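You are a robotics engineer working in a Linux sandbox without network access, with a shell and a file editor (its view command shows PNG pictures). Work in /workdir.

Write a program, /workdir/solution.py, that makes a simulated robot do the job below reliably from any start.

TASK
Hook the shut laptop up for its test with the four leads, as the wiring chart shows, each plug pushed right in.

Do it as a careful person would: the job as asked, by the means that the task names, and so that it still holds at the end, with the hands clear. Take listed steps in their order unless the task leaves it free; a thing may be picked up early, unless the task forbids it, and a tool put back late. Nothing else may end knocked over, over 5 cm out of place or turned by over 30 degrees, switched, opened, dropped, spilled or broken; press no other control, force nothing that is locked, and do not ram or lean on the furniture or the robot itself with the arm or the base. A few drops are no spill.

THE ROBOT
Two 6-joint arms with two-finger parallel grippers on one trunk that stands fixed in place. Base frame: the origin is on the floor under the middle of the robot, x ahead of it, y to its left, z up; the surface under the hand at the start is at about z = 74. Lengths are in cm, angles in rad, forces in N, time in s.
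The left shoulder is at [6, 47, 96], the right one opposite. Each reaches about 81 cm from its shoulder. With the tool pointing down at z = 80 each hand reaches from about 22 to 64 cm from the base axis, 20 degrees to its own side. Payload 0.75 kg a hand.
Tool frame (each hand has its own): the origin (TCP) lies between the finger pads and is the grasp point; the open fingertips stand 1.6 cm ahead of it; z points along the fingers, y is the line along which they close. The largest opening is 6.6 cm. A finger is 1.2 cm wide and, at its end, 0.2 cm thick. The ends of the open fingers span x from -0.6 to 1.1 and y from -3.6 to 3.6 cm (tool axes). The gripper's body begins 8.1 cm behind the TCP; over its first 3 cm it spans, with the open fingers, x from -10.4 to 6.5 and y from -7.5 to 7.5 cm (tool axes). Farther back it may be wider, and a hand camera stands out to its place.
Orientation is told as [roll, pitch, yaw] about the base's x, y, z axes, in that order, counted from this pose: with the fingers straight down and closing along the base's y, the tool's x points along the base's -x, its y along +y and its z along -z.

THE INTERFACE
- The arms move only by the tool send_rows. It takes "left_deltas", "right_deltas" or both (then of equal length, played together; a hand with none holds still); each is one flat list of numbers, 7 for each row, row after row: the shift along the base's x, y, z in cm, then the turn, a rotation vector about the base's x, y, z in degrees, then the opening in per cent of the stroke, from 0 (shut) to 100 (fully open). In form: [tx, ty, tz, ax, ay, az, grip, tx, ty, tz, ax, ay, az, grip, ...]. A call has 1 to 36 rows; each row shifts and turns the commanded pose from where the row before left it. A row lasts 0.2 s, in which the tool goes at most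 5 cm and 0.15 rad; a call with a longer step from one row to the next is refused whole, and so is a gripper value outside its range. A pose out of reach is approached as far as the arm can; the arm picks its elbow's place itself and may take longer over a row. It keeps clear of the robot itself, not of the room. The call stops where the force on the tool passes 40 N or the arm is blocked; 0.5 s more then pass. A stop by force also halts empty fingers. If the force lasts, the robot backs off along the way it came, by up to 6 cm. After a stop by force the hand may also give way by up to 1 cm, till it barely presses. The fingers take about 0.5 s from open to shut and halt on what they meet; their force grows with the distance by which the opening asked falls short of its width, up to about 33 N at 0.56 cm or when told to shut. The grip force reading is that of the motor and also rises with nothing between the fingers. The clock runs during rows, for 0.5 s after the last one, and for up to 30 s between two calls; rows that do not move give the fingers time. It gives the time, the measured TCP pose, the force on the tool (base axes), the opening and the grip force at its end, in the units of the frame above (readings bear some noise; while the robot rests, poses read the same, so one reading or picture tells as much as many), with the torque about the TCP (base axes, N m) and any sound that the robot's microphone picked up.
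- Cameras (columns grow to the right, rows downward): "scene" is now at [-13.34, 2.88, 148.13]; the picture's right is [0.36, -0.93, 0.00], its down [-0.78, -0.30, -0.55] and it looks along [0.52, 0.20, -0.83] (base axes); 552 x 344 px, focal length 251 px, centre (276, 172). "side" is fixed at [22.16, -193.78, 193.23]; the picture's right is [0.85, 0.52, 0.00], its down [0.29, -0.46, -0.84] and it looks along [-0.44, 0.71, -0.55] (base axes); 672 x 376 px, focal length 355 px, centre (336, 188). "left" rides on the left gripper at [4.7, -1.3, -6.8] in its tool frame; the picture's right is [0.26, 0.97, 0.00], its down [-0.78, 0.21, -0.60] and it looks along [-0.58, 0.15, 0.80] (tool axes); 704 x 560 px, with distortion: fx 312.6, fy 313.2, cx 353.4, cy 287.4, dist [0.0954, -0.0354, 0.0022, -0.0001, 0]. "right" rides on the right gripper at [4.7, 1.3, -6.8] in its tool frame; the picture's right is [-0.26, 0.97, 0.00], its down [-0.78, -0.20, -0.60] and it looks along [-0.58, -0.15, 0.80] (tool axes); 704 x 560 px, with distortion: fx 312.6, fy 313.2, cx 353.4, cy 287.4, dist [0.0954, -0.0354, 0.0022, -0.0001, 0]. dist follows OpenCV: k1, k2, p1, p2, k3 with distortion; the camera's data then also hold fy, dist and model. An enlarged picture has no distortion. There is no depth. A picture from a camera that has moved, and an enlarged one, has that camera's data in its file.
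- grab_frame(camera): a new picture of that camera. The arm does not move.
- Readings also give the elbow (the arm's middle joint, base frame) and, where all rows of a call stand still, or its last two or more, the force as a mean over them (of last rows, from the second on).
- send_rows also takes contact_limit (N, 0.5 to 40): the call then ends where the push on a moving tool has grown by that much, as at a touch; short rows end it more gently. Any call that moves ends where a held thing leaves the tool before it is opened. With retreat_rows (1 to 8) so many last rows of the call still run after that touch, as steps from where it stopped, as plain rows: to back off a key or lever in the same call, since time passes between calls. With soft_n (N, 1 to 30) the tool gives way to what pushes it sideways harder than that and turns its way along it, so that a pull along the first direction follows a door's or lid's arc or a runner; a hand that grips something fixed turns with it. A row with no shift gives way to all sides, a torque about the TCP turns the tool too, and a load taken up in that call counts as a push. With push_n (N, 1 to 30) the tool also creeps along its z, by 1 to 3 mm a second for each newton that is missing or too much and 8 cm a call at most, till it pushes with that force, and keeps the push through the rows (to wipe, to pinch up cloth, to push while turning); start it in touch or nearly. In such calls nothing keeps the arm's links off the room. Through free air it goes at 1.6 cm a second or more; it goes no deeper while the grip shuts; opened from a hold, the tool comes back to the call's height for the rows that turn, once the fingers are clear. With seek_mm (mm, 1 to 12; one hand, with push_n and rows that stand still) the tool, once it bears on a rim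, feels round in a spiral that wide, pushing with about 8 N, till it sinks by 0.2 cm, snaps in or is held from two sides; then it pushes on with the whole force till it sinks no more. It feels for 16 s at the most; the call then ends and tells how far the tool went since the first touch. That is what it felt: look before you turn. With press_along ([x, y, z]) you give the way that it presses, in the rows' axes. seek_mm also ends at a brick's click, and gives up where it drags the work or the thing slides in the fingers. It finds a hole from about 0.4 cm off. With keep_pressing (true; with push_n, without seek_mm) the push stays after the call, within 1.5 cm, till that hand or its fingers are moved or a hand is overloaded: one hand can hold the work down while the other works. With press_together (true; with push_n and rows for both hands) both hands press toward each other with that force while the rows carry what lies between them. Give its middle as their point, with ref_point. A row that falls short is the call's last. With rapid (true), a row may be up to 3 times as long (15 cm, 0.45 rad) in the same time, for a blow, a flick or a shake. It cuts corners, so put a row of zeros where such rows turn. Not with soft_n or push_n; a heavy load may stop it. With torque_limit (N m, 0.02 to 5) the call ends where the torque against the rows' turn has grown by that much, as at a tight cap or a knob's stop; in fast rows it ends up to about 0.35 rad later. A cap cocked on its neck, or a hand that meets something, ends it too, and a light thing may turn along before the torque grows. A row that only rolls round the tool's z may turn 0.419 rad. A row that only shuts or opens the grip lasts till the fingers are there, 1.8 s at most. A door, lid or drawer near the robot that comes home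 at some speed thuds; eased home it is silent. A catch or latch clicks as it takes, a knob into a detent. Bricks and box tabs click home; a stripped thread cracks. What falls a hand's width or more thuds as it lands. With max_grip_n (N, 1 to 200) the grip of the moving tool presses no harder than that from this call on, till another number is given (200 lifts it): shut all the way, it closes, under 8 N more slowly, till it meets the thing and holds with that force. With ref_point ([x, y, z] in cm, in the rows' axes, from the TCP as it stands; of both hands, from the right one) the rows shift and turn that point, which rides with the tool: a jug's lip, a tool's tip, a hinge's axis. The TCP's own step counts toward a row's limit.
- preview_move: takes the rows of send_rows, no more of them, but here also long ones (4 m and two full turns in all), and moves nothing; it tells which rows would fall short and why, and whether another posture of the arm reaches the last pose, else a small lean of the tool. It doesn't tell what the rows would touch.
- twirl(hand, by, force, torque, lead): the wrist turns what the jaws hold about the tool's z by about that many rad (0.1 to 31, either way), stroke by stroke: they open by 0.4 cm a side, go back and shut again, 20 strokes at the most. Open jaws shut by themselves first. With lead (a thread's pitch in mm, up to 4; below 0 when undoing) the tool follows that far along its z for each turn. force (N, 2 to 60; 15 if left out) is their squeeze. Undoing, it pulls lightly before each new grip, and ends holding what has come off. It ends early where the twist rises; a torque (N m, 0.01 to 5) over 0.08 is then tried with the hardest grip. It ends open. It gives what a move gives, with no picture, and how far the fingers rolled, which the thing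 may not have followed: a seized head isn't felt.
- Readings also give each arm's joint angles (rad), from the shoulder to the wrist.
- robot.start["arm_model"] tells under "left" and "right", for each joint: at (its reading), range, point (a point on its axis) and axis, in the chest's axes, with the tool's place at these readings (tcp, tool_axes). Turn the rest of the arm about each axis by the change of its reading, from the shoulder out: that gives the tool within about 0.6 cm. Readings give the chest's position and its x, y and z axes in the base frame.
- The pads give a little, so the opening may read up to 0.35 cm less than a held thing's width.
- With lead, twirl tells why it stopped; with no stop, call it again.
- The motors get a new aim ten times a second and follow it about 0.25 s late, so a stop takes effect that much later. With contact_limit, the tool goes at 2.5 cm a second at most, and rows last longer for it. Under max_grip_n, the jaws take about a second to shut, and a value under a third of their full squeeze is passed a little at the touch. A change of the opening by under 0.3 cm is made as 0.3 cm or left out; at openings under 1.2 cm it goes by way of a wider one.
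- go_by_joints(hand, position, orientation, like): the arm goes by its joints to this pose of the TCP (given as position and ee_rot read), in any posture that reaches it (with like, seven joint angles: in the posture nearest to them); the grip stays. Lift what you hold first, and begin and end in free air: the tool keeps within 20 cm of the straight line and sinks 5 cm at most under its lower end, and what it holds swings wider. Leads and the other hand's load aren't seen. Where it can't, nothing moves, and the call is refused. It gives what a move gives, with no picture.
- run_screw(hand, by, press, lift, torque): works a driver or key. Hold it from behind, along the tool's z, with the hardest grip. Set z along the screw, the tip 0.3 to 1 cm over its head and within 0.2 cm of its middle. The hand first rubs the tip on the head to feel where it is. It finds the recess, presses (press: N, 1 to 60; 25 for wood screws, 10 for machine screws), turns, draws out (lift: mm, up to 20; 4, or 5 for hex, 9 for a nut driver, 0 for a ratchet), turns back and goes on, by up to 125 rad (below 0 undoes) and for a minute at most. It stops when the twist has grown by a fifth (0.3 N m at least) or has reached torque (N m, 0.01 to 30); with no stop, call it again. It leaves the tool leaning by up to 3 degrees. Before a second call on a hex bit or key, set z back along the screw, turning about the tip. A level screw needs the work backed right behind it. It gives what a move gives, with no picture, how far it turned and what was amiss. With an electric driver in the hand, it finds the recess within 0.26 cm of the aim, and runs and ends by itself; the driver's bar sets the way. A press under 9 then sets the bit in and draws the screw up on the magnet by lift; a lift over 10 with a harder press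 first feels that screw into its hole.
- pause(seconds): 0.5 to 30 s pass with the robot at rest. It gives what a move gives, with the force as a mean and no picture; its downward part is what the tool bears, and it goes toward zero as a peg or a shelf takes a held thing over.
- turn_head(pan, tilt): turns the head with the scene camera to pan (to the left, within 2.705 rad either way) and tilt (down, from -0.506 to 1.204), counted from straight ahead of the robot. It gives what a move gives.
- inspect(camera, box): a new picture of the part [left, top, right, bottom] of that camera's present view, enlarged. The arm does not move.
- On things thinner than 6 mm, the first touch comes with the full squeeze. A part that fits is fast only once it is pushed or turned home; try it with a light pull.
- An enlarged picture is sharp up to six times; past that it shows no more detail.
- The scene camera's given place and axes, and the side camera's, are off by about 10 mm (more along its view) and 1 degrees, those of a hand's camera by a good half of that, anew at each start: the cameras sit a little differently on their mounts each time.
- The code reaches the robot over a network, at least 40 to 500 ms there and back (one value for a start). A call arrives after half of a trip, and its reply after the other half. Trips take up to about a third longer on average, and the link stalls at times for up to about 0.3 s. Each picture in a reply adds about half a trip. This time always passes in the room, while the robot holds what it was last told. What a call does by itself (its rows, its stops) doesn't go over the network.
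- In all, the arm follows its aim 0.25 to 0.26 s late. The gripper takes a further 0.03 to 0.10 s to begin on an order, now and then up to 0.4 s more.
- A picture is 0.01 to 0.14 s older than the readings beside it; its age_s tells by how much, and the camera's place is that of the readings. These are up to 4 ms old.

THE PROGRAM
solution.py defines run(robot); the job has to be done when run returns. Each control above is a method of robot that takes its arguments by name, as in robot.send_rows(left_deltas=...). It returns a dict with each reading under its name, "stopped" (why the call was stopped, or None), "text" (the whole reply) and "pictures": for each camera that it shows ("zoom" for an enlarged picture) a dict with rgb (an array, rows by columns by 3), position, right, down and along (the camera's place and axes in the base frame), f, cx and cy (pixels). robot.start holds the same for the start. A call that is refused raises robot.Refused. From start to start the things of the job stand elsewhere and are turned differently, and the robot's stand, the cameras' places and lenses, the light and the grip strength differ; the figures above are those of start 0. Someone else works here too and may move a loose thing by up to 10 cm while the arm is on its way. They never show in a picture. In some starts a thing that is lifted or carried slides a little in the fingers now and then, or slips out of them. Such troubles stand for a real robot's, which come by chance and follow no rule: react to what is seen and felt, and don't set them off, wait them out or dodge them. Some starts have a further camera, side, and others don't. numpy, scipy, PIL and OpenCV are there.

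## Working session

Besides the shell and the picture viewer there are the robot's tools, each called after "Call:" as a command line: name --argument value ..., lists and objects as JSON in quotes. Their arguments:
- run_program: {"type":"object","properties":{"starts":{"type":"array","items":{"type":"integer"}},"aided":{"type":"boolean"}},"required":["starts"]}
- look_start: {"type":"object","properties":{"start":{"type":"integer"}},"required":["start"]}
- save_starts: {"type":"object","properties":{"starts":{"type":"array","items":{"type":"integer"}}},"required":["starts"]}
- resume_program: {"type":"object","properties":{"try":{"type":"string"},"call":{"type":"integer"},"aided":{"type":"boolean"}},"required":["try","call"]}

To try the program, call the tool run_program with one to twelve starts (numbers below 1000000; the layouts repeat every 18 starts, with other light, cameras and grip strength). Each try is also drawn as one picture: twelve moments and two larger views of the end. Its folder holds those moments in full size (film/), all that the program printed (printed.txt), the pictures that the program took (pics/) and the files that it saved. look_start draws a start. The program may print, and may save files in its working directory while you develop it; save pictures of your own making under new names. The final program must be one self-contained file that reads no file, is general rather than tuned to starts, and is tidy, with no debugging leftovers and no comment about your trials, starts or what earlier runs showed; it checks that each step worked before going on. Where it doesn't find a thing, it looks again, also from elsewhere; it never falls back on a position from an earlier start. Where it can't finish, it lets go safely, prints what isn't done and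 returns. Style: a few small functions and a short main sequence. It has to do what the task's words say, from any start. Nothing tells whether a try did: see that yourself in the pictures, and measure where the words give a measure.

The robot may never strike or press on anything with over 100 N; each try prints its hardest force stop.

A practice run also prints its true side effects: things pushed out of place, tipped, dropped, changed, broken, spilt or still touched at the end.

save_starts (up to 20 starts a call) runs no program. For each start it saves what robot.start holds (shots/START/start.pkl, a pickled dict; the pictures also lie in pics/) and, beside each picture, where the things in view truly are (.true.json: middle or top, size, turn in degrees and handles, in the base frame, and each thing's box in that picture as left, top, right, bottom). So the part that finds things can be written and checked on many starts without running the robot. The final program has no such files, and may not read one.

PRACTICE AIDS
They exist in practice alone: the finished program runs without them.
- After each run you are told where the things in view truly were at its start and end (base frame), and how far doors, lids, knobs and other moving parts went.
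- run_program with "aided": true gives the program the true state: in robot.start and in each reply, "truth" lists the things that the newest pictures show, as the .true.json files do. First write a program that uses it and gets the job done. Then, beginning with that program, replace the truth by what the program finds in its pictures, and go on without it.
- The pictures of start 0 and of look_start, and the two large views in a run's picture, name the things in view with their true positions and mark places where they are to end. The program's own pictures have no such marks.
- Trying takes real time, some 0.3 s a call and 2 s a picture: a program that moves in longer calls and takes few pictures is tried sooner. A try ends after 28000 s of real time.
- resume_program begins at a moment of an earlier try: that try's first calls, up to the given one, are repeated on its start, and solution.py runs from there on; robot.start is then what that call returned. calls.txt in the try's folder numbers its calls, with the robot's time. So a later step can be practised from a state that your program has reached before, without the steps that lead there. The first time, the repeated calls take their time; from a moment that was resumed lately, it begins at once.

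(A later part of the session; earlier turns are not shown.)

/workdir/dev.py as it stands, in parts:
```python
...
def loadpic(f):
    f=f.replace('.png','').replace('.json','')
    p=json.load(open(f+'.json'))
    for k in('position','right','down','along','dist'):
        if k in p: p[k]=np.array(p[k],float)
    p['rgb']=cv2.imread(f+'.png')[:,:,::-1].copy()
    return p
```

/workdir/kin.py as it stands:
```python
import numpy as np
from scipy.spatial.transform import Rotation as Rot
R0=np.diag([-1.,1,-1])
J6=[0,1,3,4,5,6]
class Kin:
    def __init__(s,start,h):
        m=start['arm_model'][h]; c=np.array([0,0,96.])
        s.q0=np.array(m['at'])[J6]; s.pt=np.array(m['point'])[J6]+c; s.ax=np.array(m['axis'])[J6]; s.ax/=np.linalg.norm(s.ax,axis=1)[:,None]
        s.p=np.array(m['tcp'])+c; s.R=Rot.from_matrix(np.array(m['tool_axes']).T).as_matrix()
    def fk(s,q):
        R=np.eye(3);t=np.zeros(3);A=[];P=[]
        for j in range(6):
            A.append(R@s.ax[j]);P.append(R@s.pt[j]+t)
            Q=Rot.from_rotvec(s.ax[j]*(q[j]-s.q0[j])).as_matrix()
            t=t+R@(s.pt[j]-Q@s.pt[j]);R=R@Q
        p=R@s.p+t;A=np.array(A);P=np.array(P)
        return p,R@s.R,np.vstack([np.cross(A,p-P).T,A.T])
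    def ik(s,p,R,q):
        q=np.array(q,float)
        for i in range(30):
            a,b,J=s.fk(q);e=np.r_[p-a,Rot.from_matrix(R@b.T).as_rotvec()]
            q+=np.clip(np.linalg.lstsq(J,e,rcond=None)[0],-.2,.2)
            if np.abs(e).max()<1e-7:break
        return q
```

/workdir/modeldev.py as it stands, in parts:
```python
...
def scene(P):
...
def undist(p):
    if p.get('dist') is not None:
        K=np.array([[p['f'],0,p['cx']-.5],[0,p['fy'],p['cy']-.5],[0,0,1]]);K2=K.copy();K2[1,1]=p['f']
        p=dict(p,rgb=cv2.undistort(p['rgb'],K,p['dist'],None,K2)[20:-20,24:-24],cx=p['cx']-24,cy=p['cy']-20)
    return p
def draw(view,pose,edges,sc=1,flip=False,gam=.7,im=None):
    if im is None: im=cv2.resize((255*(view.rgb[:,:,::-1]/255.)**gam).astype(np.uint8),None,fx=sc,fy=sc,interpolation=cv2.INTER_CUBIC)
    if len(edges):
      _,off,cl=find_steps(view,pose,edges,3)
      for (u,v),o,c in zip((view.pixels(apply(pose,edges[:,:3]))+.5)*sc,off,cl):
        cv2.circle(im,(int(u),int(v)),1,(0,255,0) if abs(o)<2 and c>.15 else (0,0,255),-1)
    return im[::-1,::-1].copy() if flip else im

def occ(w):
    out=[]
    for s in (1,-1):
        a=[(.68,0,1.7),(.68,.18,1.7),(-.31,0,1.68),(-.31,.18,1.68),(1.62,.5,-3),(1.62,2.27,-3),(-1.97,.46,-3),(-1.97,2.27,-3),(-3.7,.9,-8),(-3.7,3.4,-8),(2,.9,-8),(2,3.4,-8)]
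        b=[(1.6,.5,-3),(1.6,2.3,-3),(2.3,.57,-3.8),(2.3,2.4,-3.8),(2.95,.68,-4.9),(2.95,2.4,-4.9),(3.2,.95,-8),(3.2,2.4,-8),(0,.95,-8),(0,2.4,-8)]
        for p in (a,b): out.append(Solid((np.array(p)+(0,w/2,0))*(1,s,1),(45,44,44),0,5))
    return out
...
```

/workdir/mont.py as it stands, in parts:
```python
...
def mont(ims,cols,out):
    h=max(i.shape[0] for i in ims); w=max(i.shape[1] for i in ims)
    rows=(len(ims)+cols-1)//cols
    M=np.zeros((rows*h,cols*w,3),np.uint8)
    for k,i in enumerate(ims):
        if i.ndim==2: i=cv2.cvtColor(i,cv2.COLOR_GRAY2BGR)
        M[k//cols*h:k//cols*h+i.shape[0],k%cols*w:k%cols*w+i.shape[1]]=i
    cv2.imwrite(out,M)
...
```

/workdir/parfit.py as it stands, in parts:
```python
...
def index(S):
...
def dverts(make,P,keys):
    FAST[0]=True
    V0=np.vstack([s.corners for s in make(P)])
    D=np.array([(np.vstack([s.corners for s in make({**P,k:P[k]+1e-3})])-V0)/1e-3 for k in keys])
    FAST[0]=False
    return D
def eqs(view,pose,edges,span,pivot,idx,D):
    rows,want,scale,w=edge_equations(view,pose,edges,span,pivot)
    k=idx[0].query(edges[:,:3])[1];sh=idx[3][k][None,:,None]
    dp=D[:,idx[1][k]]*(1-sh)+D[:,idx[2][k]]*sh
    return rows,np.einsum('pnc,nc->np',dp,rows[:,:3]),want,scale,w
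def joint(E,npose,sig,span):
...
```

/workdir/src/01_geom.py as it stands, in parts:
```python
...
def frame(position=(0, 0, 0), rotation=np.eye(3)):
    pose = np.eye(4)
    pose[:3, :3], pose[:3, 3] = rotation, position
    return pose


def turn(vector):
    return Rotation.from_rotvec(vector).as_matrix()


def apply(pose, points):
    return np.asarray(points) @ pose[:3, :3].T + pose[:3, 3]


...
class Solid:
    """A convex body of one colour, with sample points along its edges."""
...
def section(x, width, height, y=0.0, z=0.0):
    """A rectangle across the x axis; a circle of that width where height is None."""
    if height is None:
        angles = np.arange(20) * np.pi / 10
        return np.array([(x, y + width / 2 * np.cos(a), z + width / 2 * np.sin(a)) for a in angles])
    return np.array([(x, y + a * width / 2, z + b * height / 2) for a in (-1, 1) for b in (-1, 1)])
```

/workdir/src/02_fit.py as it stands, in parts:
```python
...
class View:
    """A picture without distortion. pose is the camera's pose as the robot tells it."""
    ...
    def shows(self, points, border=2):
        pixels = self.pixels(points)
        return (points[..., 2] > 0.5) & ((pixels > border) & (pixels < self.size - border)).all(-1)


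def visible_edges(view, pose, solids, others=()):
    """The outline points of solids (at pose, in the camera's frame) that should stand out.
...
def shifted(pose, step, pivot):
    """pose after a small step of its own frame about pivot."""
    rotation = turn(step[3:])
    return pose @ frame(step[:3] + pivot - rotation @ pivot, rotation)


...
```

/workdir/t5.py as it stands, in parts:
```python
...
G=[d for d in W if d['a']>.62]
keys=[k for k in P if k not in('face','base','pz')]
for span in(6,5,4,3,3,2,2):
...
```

View /workdir/v/a.png

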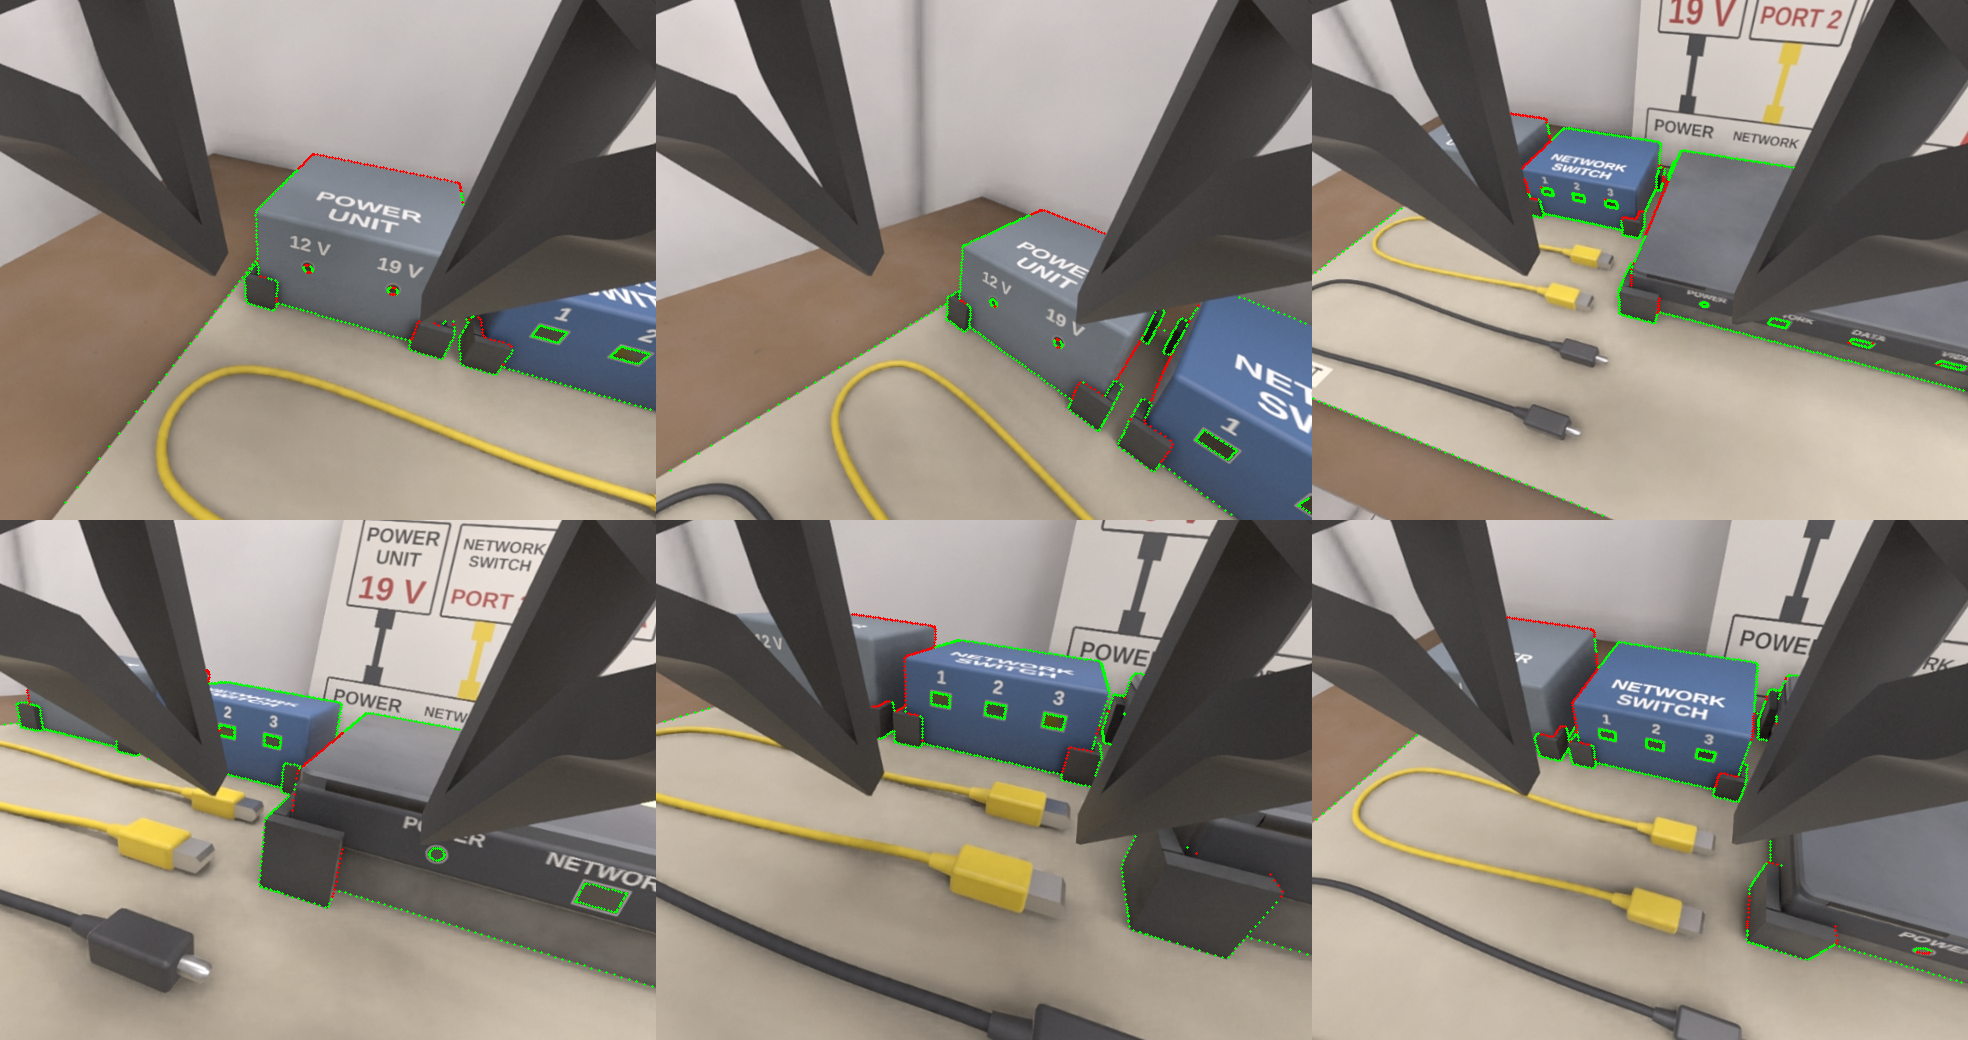

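```bash
cd /workdir && sed -i "s/keys=\[k for k in P if k not in('face','base','pz')\]/keys=[k for k in P if k not in('face','base')];P.update(pz=3.47,pz2=3.47,pz3=3.47,pz4=3.47,l1=8.1,l2=2.7,bh=2.1,lt=.6,lg=.1,nx0=2.5,ny0=-3.5,ny1=3.5)/" t5.py && python3 t5.py && python3 - <<'EOF'
import json
d=json.load(open('/workdir/shots/11/pics/000_scene.true.json'))
for t in (d if isinstance(d,list) else d.get('things',d)): print(t)
EOF
cat > t6.py <<'EOF'
from parfit import *
P,G=pickle.load(open('v/bundle.pkl','rb'))
zs=[z for d in G for z in d['zoom'] if 59<=int(z.split('/')[-1][:3])<=91 or int(z.split('/')[-1][:3])>=150]
print(zs)
mont([cv2.resize(cv2.imread(z)[::-1,::-1],None,fx=.7,fy=.7) for z in zs],4,'v/a.png')
EOF
python3 t6.py
```

```text
{'bw': 1.874, 'bt': 0.494, 'bh': 2.109, 'bg': 0.029, 'bs': 1.932, 'lw': 3.088, 'lt': 1.04, 'lh': 3.26, 'lg': -0.316, 'ls': 3.102, 'sx': 0.482, 'face': 5.8, 'lface': -3.489, 'ry': 0.302, 'rl': 0.432, 'pz': 3.771, 'lz': 3.299, 'pw': 2.402, 'sw': 3.604, 'dw': 2.401, 'mw': 2.401, 'l1': 8.1, 'l2': 2.708, 'pd': 0.533, 'nw': 1.218, 'nh': 0.791, 'uw': 1.302, 'uh': 0.524, 'vw': 1.425, 'vh': 0.438, 'dh': 5.997, 'mh': 5.912, 'base': 4.6, 'pz2': 3.471, 'pz3': 3.46, 'pz4': 3.464, 'nx0': 2.788, 'nx1': 6.002, 'ny0': -3.495, 'ny1': 3.509, 'yp': 36.508, 'ym': -36.498}
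[0.   0.01 0.01 0.01 0.01 0.01 0.02 0.01 0.02 0.01 0.01 0.01 0.01 0.03 0.01 0.01 0.01 0.   0.   0.01 0.01 0.01 0.01 0.01 0.01 0.01 0.01 0.01 0.01 0.01 0.02 0.01 0.01 0.01 0.16
 0.02 0.01 0.02 0.01 0.01]
{'name': 'black power lead', 'centre': [34.6, 26.2, 75.1], 'corners': [[32.5, 36.5, 75.0], [32.1, 13.6, 75.4], [37.1, 13.6, 75.4], [36.7, 36.5, 75.0]], 'top_z': 75.4, 'box': [187, 136, 252, 152]}
{'name': 'black power plug', 'centre': [37.1, 11.4, 75.4], 'size': [1.3, 1.2, 4.8], 'yaw': -180.0, 'tilt': 90, 'foot_top_z': [74.8, 76.0], 'box': [252, 138, 265, 143]}
{'name': 'black power plug', 'centre': [32.1, 11.4, 75.4], 'size': [1.3, 1.2, 4.8], 'yaw': 180.0, 'tilt': 90, 'foot_top_z': [74.8, 76.0], 'box': [251, 149, 264, 154]}
{'name': 'yellow network lead', 'centre': [44.0, 27.9, 75.1], 'corners': [[41.9, 36.5, 75.0], [41.5, 17.1, 75.4], [46.5, 17.1, 75.4], [46.1, 36.5, 75.0]], 'top_z': 75.4, 'box': [193, 116, 246, 131]}
{'name': 'yellow network plug', 'centre': [46.5, 14.8, 75.4], 'size': [1.5, 1.3, 5.1], 'yaw': 180.0, 'tilt': 90, 'foot_top_z': [74.8, 76.1], 'box': [246, 117, 260, 122]}
{'name': 'yellow network plug', 'centre': [41.5, 14.8, 75.4], 'size': [1.5, 1.3, 5.1], 'yaw': -180.0, 'tilt': 90, 'foot_top_z': [74.8, 76.1], 'box': [244, 127, 258, 132]}
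{'name': 'blue data lead', 'centre': [44.0, -37.9, 75.0], 'corners': [[41.5, -27.1, 75.3], [41.9, -46.5, 75.0], [46.1, -46.5, 75.0], [46.5, -27.1, 75.3]], 'top_z': 75.3, 'box': [364, 125, 420, 141]}
{'name': 'blue data plug', 'centre': [46.5, -25.0, 75.3], 'size': [1.7, 1.0, 4.7], 'yaw': 0.0, 'tilt': 90, 'foot_top_z': [74.8, 75.8], 'box': [351, 122, 364, 127]}
{'name': 'blue data plug', 'centre': [41.5, -25.0, 75.3], 'size': [1.7, 1.0, 4.7], 'yaw': 0.0, 'tilt': 90, 'foot_top_z': [74.8, 75.8], 'box': [352, 133, 365, 138]}
{'name': 'red video lead', 'centre': [34.6, -36.2, 75.0], 'corners': [[32.1, -23.6, 75.3], [32.5, -46.5, 75.0], [36.7, -46.5, 75.0], [37.1, -23.6, 75.3]], 'top_z': 75.3, 'box': [357, 145, 425, 163]}
{'name': 'red video plug', 'centre': [37.1, -21.5, 75.3], 'size': [2.0, 1.1, 4.7], 'yaw': 0.0, 'tilt': 90, 'foot_top_z': [74.8, 75.9], 'box': [343, 142, 357, 148]}
{'name': 'red video plug', 'centre': [32.1, -21.5, 75.3], 'size': [2.0, 1.1, 4.7], 'yaw': 0.0, 'tilt': 90, 'foot_top_z': [74.8, 75.9], 'box': [344, 154, 358, 160]}
{'name': 'shut laptop', 'centre': [51.8, -5.0, 78.7], 'size': [28.0, 19.0, 3.0], 'yaw': -90.0, 'tilt': 0, 'foot_top_z': [77.2, 80.2], 'box': [266, 84, 345, 129]}
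{'name': 'beige work board', 'centre': [45.8, -5.0, 76.0], 'size': [88.0, 34.0, 4.1], 'yaw': -90.0, 'tilt': 0, 'foot_top_z': [74.0, 78.1], 'box': [180, 86, 432, 172]}
{'name': 'network switch', 'centre': [56.6, 17.6, 77.7], 'size': [12.4, 10.0, 5.8], 'yaw': -90.0, 'tilt': 0, 'foot_top_z': [74.8, 80.6], 'box': [229, 80, 265, 110]}
{'name': 'drive dock', 'centre': [56.6, -27.6, 80.7], 'size': [11.2, 10.0, 11.8], 'yaw': -90.0, 'tilt': 0, 'foot_top_z': [74.8, 86.6], 'box': [347, 77, 383, 116]}
['runs/005_start11/pics/060_zoom.png', 'runs/005_start11/pics/064_zoom.png', 'runs/005_start11/pics/067_zoom.png', 'runs/005_start11/pics/071_zoom.png', 'runs/005_start11/pics/077_zoom.png', 'runs/005_start11/pics/081_zoom.png', 'runs/005_start11/pics/084_zoom.png', 'runs/005_start11/pics/088_zoom.png', 'runs/005_start11/pics/151_zoom.png', 'runs/005_start11/pics/154_zoom.png', 'runs/005_start11/pics/161_zoom.png', 'runs/005_start11/pics/167_zoom.png', 'runs/005_start11/pics/170_zoom.png', 'runs/005_start11/pics/174_zoom.png', 'runs/005_start11/pics/177_zoom.png']
```

View /workdir/v/a.png

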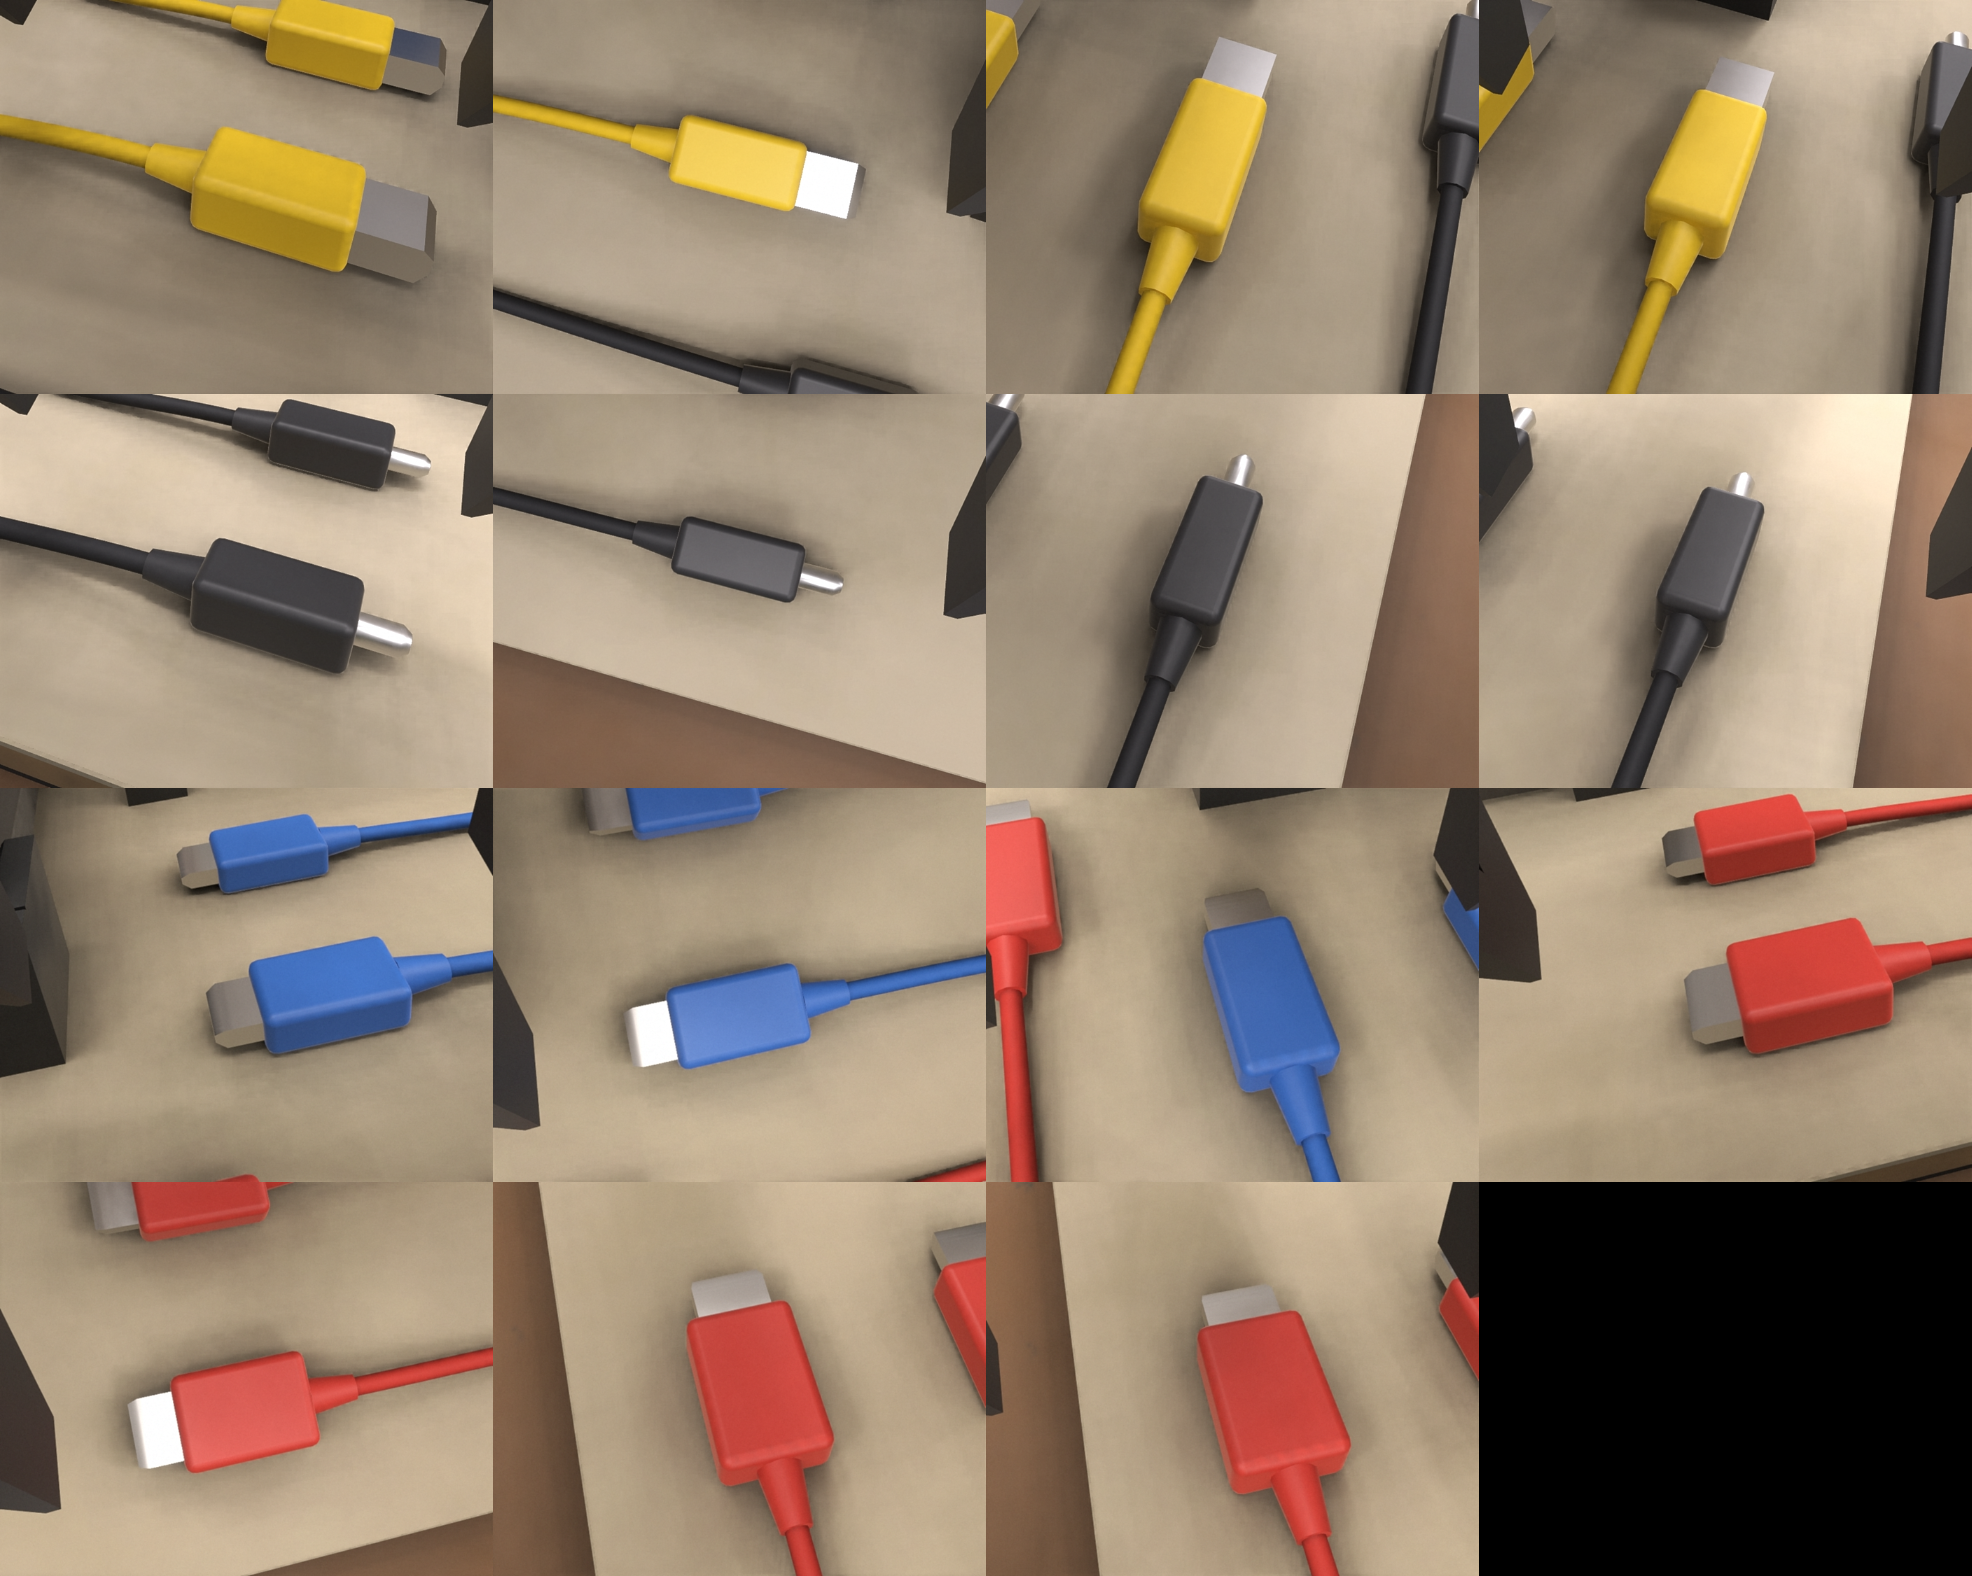

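```bash
cd /workdir && cat > t7.py <<'EOF'
from parfit import *
_,T=pickle.load(open('v/fp.pkl','rb'))
PS,G=pickle.load(open('v/bundle.pkl','rb'))
S=scene(PS);O=occ(6.6)
_fs=find_steps
def find_steps(view,pose,edges,span):
    n,o,c=_fs(view,pose,edges,span)
    e2=edges.copy();e2[:,6:9]*=-1
    n2,o2,c2=_fs(view,pose,e2,span)
    m=(edges[:,0]>0.1)&(c2*np.exp(-(o2/span)**2)>c*np.exp(-(o/span)**2))
    return n,np.where(m,o2,o),np.where(m,c2,c)
import parfit,modeldev
modeldev.find_steps=find_steps
K={'black':((45,43,46),dict(W=1.3,H=1.2,L=2.6,r=.17,tw=.55,th=.55,tl=1.0,ch=.15,cl=1.2,c0=.75,c1=.5),[(-8.7,16.4),(-13.7,16.4)],4.8),
'yellow':((215,175,30),dict(W=1.5,H=1.3,L=2.6,r=.17,tw=1.17,th=.8,tl=1.3,ch=.15,cl=1.2,c0=.75,c1=.5),[(.7,19.8),(-4.3,19.8)],5.1),
'blue':((45,100,185),dict(W=1.7,H=1.0,L=2.6,r=.17,tw=1.2,th=.45,tl=.9,ch=.15,cl=1.2,c0=.75,c1=.5),[(.7,-20),(-4.3,-20)],4.7),
'red':((205,50,45),dict(W=2.,H=1.1,L=2.6,r=.17,tw=1.4,th=.45,tl=.9,ch=.15,cl=1.2,c0=.75,c1=.5),[(-8.7,-16.5),(-13.7,-16.5)],4.7)}
ims=[]
for name,(col,P,places,Lt) in K.items():
    def plug(P):
        th=None if name=='black' else P['th']
        return [Solid(box((-P['L'],0),(-P['W']/2,P['W']/2),(-P['H']/2,P['H']/2),P['r']),col,1,.1),
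          Solid(np.vstack([section(-.1,P['tw'],th),section(P['tl']-P['ch']*1.3,P['tw'],th),section(P['tl'],P['tw']-2*P['ch'],th and th-2*P['ch'])]),(90,90,90),.5,.1),
          Solid(np.vstack([section(-P['L']+.01,P['c0'],None),section(-P['L']-P['cl'],P['c1'],None)]),col,1,.1)]
    poses=[frame((x,y-np.sign(y)*(Lt/2-P['tl']),P['H']/2),turn(-np.sign(y)*Z*np.pi/2)) for x,y in places]
    obs=[]
    for d in G:
        v0=View(undist(loadpic(d['f'])))
        for v in [v0]+[View(loadpic(z)) for z in d['zoom']]:
            rel=inv(v.pose)@v0.pose;rel[:3,3]=0
            for i,p in enumerate(poses):
                c=apply(rel@d['pose']@p,(-1,0,0))
                if v.shows(c,30) and v.f/c[2]>45: obs.append((i,v,rel@d['pose'],rel@T[d['h']]))
    keys=list(P);off=[np.zeros(6) for o in obs]
    for span in(14,10,7,5,4,3,3,2):
        PL=plug(P);idx=index(PL);D=dverts(plug,P,keys);E=[]
        for j,(i,v,bp,tp) in enumerate(obs):
            pose=shifted(bp@poses[i],off[j],np.zeros(3))
            e=visible_edges(v,pose,PL,[(tp,O),(bp,S)])
            if len(e)>10:E.append((j,*eqs(v,pose,e,span,np.zeros(3),idx,D),off[j],[.06,.06,.03,.005,.005,.01]))
        dp,ds,sd=joint(E,len(obs),[.01 if k in'WH' else .1 for k in keys],span)
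        for k,x in zip(keys,dp):P[k]+=x
        for j in range(len(obs)):off[j]+=ds[j]
    print(name,len(obs),{k:round(float(v),3) for k,v in P.items()});print(np.median(off,0),np.std(off,0))
    PL=plug(P);n=0
    for j,(i,v,bp,tp) in enumerate(obs):
        if v.f>900 and i==1 and n<4:
            n+=1;pose=shifted(bp@poses[i],off[j],np.zeros(3))
            ims.append(draw(v,pose,visible_edges(v,pose,PL,[(tp,O),(bp,S)]),.7,True))
mont(ims,4,'v/a.png')
EOF
python3 t7.py
```

```text
black 5 {'W': 1.287, 'H': 1.198, 'L': 2.794, 'r': 0.202, 'tw': 0.532, 'th': 0.55, 'tl': 0.925, 'ch': 0.118, 'cl': 1.016, 'c0': 0.768, 'c1': 0.538}
[-0. -0. -0. -0.  0. -0.] [0.02 0.01 0.   0.   0.   0.  ]
yellow 5 {'W': 1.469, 'H': 1.295, 'L': 2.769, 'r': 0.209, 'tw': 1.186, 'th': 0.786, 'tl': 1.292, 'ch': 0.151, 'cl': 1.04, 'c0': 0.75, 'c1': 0.515}
[ 0.03 -0.01  0.   -0.    0.   -0.  ] [0.03 0.01 0.   0.   0.   0.  ]
blue 4 {'W': 1.689, 'H': 1.006, 'L': 2.719, 'r': 0.15, 'tw': 1.224, 'th': 0.452, 'tl': 0.94, 'ch': 0.119, 'cl': 1.036, 'c0': 0.849, 'c1': 0.578}
[ 0.01  0.04 -0.   -0.   -0.   -0.  ] [0.03 0.03 0.01 0.   0.   0.  ]
red 5 {'W': 1.982, 'H': 1.096, 'L': 2.777, 'r': 0.2, 'tw': 1.418, 'th': 0.43, 'tl': 0.924, 'ch': 0.135, 'cl': 1.012, 'c0': 0.77, 'c1': 0.537}
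[ 0.02 -0.    0.    0.    0.    0.  ] [0.01 0.02 0.01 0.   0.   0.  ]
```

```bash
cd /workdir && cat > t8.py <<'EOF'
import pickle,numpy as np
from kin import *
np.set_printoptions(precision=3,suppress=True,linewidth=180)
for run,st in(('runs/003_start7',7),('runs/005_start11',11)):
  log=pickle.load(open(run+'/log.pkl','rb'));start=pickle.load(open(f'shots/{st}/start.pkl','rb'))
  print(log[-1][3].keys())
  for h in('left','right'):
    k=Kin(start,h);L=[];Tq=[];Q=[]
    for hh,p,R,r in log:
        if hh!=h or h+'_mean force' not in r: continue
        q=np.array(r[h+'_joint angles'])[J6];qc=k.ik(p,R,q);J=k.fk(q)[2].copy();J[:3]/=100
        L.append(qc-q);Tq.append(J.T@np.r_[r[h+'_mean force'],r[h+'_torque']]);Q.append(q)
    if len(L)<5: continue
    L=np.array(L);Tq=np.array(Tq)
    print(run,h,len(L))
    for j in range(6):
        dl=np.diff(L[:,j]);dt=np.diff(Tq[:,j]);m=abs(dl)>np.percentile(abs(dl),60)
        kk=np.median(dt[m]/dl[m]);res=dt-kk*dl
        print(j,'K %.1f'%kk,'resid mrad %.1f'%(np.median(abs(res))/abs(kk)*1000),'tau pct',np.percentile(Tq[:,j],[5,25,50,75,95]))
print(start['arm_model']['left'])
EOF
python3 t8.py
```

```text
dict_keys(['stopped', 'text', 'time_s', 'left_position', 'left_ee_rot', 'left_ft_force', 'left_torque', 'left_grip_width', 'left_gripper_force', 'left_joint angles', 'left_elbow', 'right_position', 'right_ee_rot', 'right_ft_force', 'right_torque', 'right_grip_width', 'right_gripper_force', 'right_joint angles', 'right_elbow', "right joints allow a turn about the tool's z of", 'chest position', 'chest axes', 'head pan, tilt', 'truth'])
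dict_keys(['stopped', 'text', 'time_s', 'left_position', 'left_ee_rot', 'left_ft_force', 'left_mean force', 'left_torque', 'left_grip_width', 'left_gripper_force', 'left_joint angles', 'left_elbow', 'right_position', 'right_ee_rot', 'right_ft_force', 'right_mean force', 'right_torque', 'right_grip_width', 'right_gripper_force', 'right_joint angles', 'right_elbow', "right joints allow a turn about the tool's z of", 'chest position', 'chest axes', 'head pan, tilt'])
runs/005_start11 left 29
0 K 0.9 resid mrad 286.8 tau pct [-0.411 -0.15  -0.033  0.056  0.317]
1 K -27.7 resid mrad 19.8 tau pct [-0.738 -0.565  0.042  0.281  0.896]
2 K -41.6 resid mrad 14.9 tau pct [-0.994 -0.601 -0.483  0.769  1.246]
3 K -1.1 resid mrad 55.6 tau pct [-0.149 -0.077 -0.005  0.054  0.098]
4 K 12.3 resid mrad 51.0 tau pct [-0.631 -0.147 -0.05   0.292  0.977]
5 K 0.4 resid mrad 76.9 tau pct [-0.047 -0.015  0.002  0.03   0.051]
runs/005_start11 right 28
0 K -14.8 resid mrad 10.5 tau pct [-0.253 -0.153 -0.082  0.083  0.272]
1 K -17.3 resid mrad 21.3 tau pct [-0.626 -0.474  0.135  0.28   0.724]
2 K -40.8 resid mrad 18.7 tau pct [-0.917 -0.617 -0.361  0.886  1.157]
3 K 0.1 resid mrad 625.8 tau pct [-0.141 -0.07  -0.022  0.032  0.109]
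4 K 1.4 resid mrad 330.0 tau pct [-0.556 -0.161 -0.053  0.483  0.711]
5 K -0.2 resid mrad 87.9 tau pct [-0.045 -0.019  0.01   0.024  0.035]
{'at': [1.076, 0.43494, 0.0, 0.97564, 0.00017, 1.75545, 1.07076], 'range': [[-3.05433, 3.05433], [-1.81514, 1.22173], [0.0, 0.0], [0.03491, 3.10669], [-3.05433, 3.05433], [-1.8326, 2.19911], [-3.05433, 3.05433]], 'point': [[6.0, 47.0, -4.8], [6.0, 47.0, 0.0], [6.0, 47.0, 0.0], [14.57, 31.12, 24.7], [23.94, 13.74, 27.89], [28.63, 5.06, 29.48], [28.51, 5.28, 19.01]], 'axis': [[0.0, 0.0, -1.0], [0.8801, 0.4748, 0.0], [0.0, 0.0, 0.0], [0.8801, 0.4748, 0.0], [-0.4687, 0.8688, -0.1594], [0.8801, 0.4748, -0.0001], [0.0117, -0.0215, 0.9997]], 'slides': [False, False, False, False, False, False, False], 'tcp': [28.4, 5.49, 9.51], 'tool_axes': [[-0.9999, 0.0044, 0.011], [0.0046, 0.9998, 0.0214], [-0.0109, 0.0215, -0.9997]]}
```

```bash
cd /workdir && sed -n '/def run/,$p' runs/003_start7/solution.py; cat > t8.py <<'EOF'
import pickle,numpy as np
from kin import *
np.set_printoptions(precision=1,suppress=True,linewidth=180)
log=pickle.load(open('runs/003_start7/log.pkl','rb'));start=pickle.load(open(f'shots/7/start.pkl','rb'))
for h,p,R,r in log[:46]:
    k=Kin(start,h)
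    q=np.array(r[h+'_joint angles'])[J6];qc=k.ik(p,R,q);J=k.fk(q)[2].copy();J[:3]/=100
    print(h[0],p,(qc-q)*1000,np.round(J.T@np.r_[r.get(h+'_mean force',r[h+'_ft_force']),r[h+'_torque']]*10,1))
print(log[10][3]['text'][:900])
EOF
python3 t8.py
```

```text
def run(robot):
    b=B(robot); s=robot.start
    lap=[t for t in s['truth'] if t['name']=='shut laptop'][0]['centre']
    x,y,_=lap
    b.go('left',[35,30,100],ori(0,0,0))
    b.go('right',[38,-3,92],ori(0,0,0),g=25)
    b.go('left',[38,16,95],ori(0,-50,-90))
    robot.grab_frame(camera='left')
    b.go('right',[38,-3,92],ori(0,0,90),g=25)
    robot.grab_frame(camera='left');robot.grab_frame(camera='right')
    b.go('left',[30,35,100],ori(0,0,0))
    # friction test
    P=np.array([37,2,84.]);R=ori(0,-25,0)
    b.go('right',P,R)
    for ax in range(3):
        e=np.eye(3)[ax]
        for d in [.2,.4,.6,.8,1.0,1.4,1.2,1.0,.8,.6,.4,.2,0,-.2,-.4,0]:
            b.go('right',P+d*e,R,still=0)
    b.save()
    b.go('right',[30,-25,100],ori(0,0,0))
    # pick
    pl=np.array([45.9,27.0,75.4])
    R=ori(0,-25,-90)
    b.go('left',pl+[0,1,10],R,g=65); robot.grab_frame(camera='left')
    b.go('left',pl+[0,1,4],R,g=65); robot.grab_frame(camera='left')
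    r=b.go('left',pl+[0,1,2],R,g=65); robot.grab_frame(camera='left')
    r=b.go('left',pl+[0,1,-0.5],R,g=65,v=.3,contact_limit=5); robot.grab_frame(camera='left'); print(r['text'])
    r=robot.send_rows(left_deltas=[0,0,0,0,0,0,65]*2); print(r['text'])
    robot.inspect(camera='scene',box=[150,100,300,200])
l [ 35  30 100] [ -5.9 -10.3   4.9   0.5  -5.2  -2.8] [ 0.3  0.  -9.9  0.9 -6.   0.7]
r [38 -3 92] [ -6.1  26.  -26.2  -1.4  13.3  -7. ] [-2.  -6.7 -5.6 -0.8 -1.6  0.6]
l [38 16 95] [  4.1  -8.8  -1.7  -1.9 -26.8   0.1] [ 7.2 -1.8  6.6 -1.4  5.2 -0. ]
r [38 -3 92] [  7.1  -6.5  15.9 -28.6 -38.1   7.4] [ 1.3  8.7 16.9  0.3 12.   0.1]
l [ 30  35 100] [-0.5 -5.1 -0.3 -4.5 -0.1  6.5] [ 0.4  4.6  6.7  0.3  0.8 -0.1]
r [37.  2. 84.] [  5.3  28.9 -49.9  -1.7  23.1   5. ] [-3.1  5.2 15.   1.5  9.9 -0.4]
r [37.2  2.  84. ] [  2.   30.1 -49.2  -0.6  19.4   0.3] [-4.5  3.3 15.5  1.3 11.8  0.1]
r [37.4  2.  84. ] [ -1.4  26.4 -44.5   0.5  16.8  -2.5] [-1.2  5.3 16.5  2.4 11.5  0.4]
r [37.6  2.  84. ] [ -4.7  24.8 -42.9   0.7  18.2  -4.2] [-0.   8.3 17.3  2.7 10.7 -0. ]
r [37.8  2.  84. ] [ -5.1  26.1 -47.4   1.8  18.6  -2.9] [-1.5  5.9 14.   1.8  9.4 -0.1]
r [38.  2. 84.] [ -4.4  24.6 -46.9   0.9  21.1  -4.7] [-6.2  1.9 12.1  0.4  9.4  0.6]
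r [38.4  2.  84. ] [ -6.   27.5 -51.4   1.3  23.2  -5.2] [-1.8  3.9 15.2  2.2 11.1  0.5]
r [38.2  2.  84. ] [ -2.7  24.  -44.6   0.1  19.6  -0.4] [-5.2  4.8 13.3  1.   9.1  0.1]
r [38.  2. 84.] [  0.6  20.6 -37.9  -1.1  18.1   4.3] [-2.5 -1.6  7.7  0.   7.5  0. ]
r [37.8  2.  84. ] [  3.9  17.1 -33.4  -2.2  18.6   7.1] [  3.   -6.6 -11.1  -1.4  -6.5  -0.3]
r [37.6  2.  84. ] [  7.3  13.8 -29.9  -3.3  18.2   7.8] [  1.3  -5.1 -10.4  -1.2  -6.4   0.1]
r [37.4  2.  84. ] [  5.6  10.4 -30.5  -2.5  18.8   6.5] [  4.3  -8.3 -15.4  -1.2  -9.1   0.1]
r [37.2  2.  84. ] [  9.    7.1 -35.2  -1.6  21.4   7.3] [ -0.9  -0.9 -12.4  -2.2  -9.4  -0.5]
r [37.  2. 84.] [  6.3   3.9 -35.9  -1.7  21.1   7. ] [  1.7  -2.6 -13.1  -1.7  -9.8  -0.1]
r [36.8  2.  84. ] [  6.7   2.7 -39.8  -0.8  23.9   4.7] [  1.9   2.3 -12.9  -1.3 -11.3   0.2]
r [36.6  2.  84. ] [  6.1   4.5 -44.8   0.2  25.6   4.4] [  9.8   1.2 -13.4   0.7 -11.9  -0.1]
r [37.  2. 84.] [ -0.7  10.9 -56.9   2.3  28.1  -5. ] [-5.8  8.2  8.3  0.5  3.8  0.6]
r [37.   2.2 84. ] [  0.9  17.9 -52.5   3.7  26.6  -3.7] [-0.   8.3 12.9  2.5  7.1  0.5]
r [37.   2.4 84. ] [  2.4  25.1 -54.2   3.   26.1  -3.5] [-1.6  3.8 12.5  1.5  8.7  0. ]
r [37.   2.6 84. ] [  3.9  29.3 -56.1   2.4  25.8  -5.3] [ 1.6  6.3 17.6  3.1 11.7 -0.1]
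r [37.   2.8 84. ] [  5.4  27.7 -56.3   2.7  26.5  -5.1] [-7.2  5.6 15.6  0.7 10.6  0.2]
r [37.  3. 84.] [  6.9  28.2 -53.6   2.   25.3  -6. ] [-3.7  0.9 12.3  0.7 10.1  0.2]
r [37.   3.4 84. ] [  6.9  29.5 -55.1   0.7  25.4  -4. ] [-1.9  4.3 13.9  1.8 10.1  0.3]
r [37.   3.2 84. ] [  5.4  17.7 -36.2  -0.6  21.3  -1. ] [ 1.9 -0.6 -3.9  0.1 -3.   0.2]
r [37.  3. 84.] [  3.9  10.2 -33.6  -2.   21.3   1. ] [  3.   -0.7 -10.1  -0.6  -8.4  -0.1]
r [37.   2.8 84. ] [  2.4   4.7 -32.3  -3.3  19.5   2.9] [  2.5  -2.2 -10.7  -0.5  -8.    0.1]
r [37.   2.6 84. ] [  0.9  -2.7 -30.1  -2.6  19.8   4.7] [  5.4  -1.9 -15.2  -1.  -12.4  -0.3]
r [37.   2.4 84. ] [ -0.6  -4.9 -32.2  -2.   20.1   6.5] [  7.6   4.  -11.6   0.3 -11.8  -0.2]
r [37.   2.2 84. ] [ -2.1  -6.1 -26.5  -3.3  19.6   8.3] [  9.3   0.2 -12.7   0.6 -11.2  -0.4]
r [37.  2. 84.] [ -3.7  -5.1 -28.9  -2.7  20.1   7. ] [  5.6  -1.4 -17.4  -0.9 -13.8   0.1]
r [37.   1.8 84. ] [ -2.2  -5.1 -27.6  -3.   20.8   6.6] [  2.4  -5.7 -17.6  -1.8 -11.9   0.1]
r [37.   1.6 84. ] [ -3.8  -4.9 -28.5  -2.4  19.5   6.3] [  8.8  -2.1 -16.6  -0.1 -13.1  -0.5]
r [37.  2. 84.] [  1.3   8.9 -45.9   0.3  21.1   3. ] [-0.2  9.6 10.8  2.3  4.4 -0. ]
r [37.   2.  84.2] [  1.3   8.1 -47.6   1.4  22.2   0.7] [-0.4 11.9  7.9  1.5  1.4  0.1]
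r [37.   2.  84.4] [  1.3   5.3 -48.4   2.5  22.3  -1.5] [-2.7  9.5  9.1  0.8  3.4  0.3]
r [37.   2.  84.6] [  1.3   2.5 -43.2   1.5  19.4  -1.8] [-2.  13.6 11.4  2.1  3.4  0.2]
r [37.   2.  84.8] [  1.3  -0.2 -39.1   1.6  18.5  -0. ] [3.7 6.2 4.8 2.2 1.  0.3]
r [37.  2. 85.] [  1.3  -2.9 -41.    0.6  19.7  -1.3] [-2.   8.9  3.  -0.3 -1.4 -0.2]
r [37.   2.  85.4] [  1.3  -4.2 -42.1   0.7  21.1   0.2] [ 0.9 12.9 10.4  2.1  2.8 -0.3]
r [37.   2.  85.2] [  1.3  -1.6 -40.   -0.4  16.9   2.5] [ 0.9 10.7  4.3  1.8 -0.7  0.4]
r [37.  2. 85.] [  1.3   2.1 -36.    2.6  13.7   2.7] [-3.7  6.4  1.8 -0.4 -0.7 -0.3]
time_s: 24.9
left_position: [30.05, 34.92, 100.02]
left_ee_rot: [-0.001, 0.003, -0.007]
left_ft_force: [-1.1, -0.2, -1.2]
left_torque: [-0.02, -0.01, -0.02]
left_grip_width: 6.6
left_gripper_force: 0.1
left_joint angles: [0.464, -0.272, 0.0, 2.061, 0.003, 1.354, 0.456]
left_elbow: [3.9, 47.98, 126.49]
right_position: [37.36, 1.65, 83.98]
right_ee_rot: [0.0, -0.433, 0.012]
right_ft_force: [-1.9, -4.8, 0.6]
right_torque: [0.07, -0.04, -0.03]
right_grip_width: 1.65
right_gripper_force: 0.0
right_joint angles: [1.127, 0.799, 0.0, 1.131, -0.447, 1.058, 1.309]
right_elbow: [17.01, -23.8, 112.7]
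right joints allow a turn about the tool's z of: [1.745, -4.363]
chest position: [0.01, 0.01, 95.99]
chest axes: [[1.0, 0.0, 0.0], [0.0, 1.0, 0.0], [0.0, 0.0, 1.0]]
head pan, tilt: [-0.026, 0.871]
```

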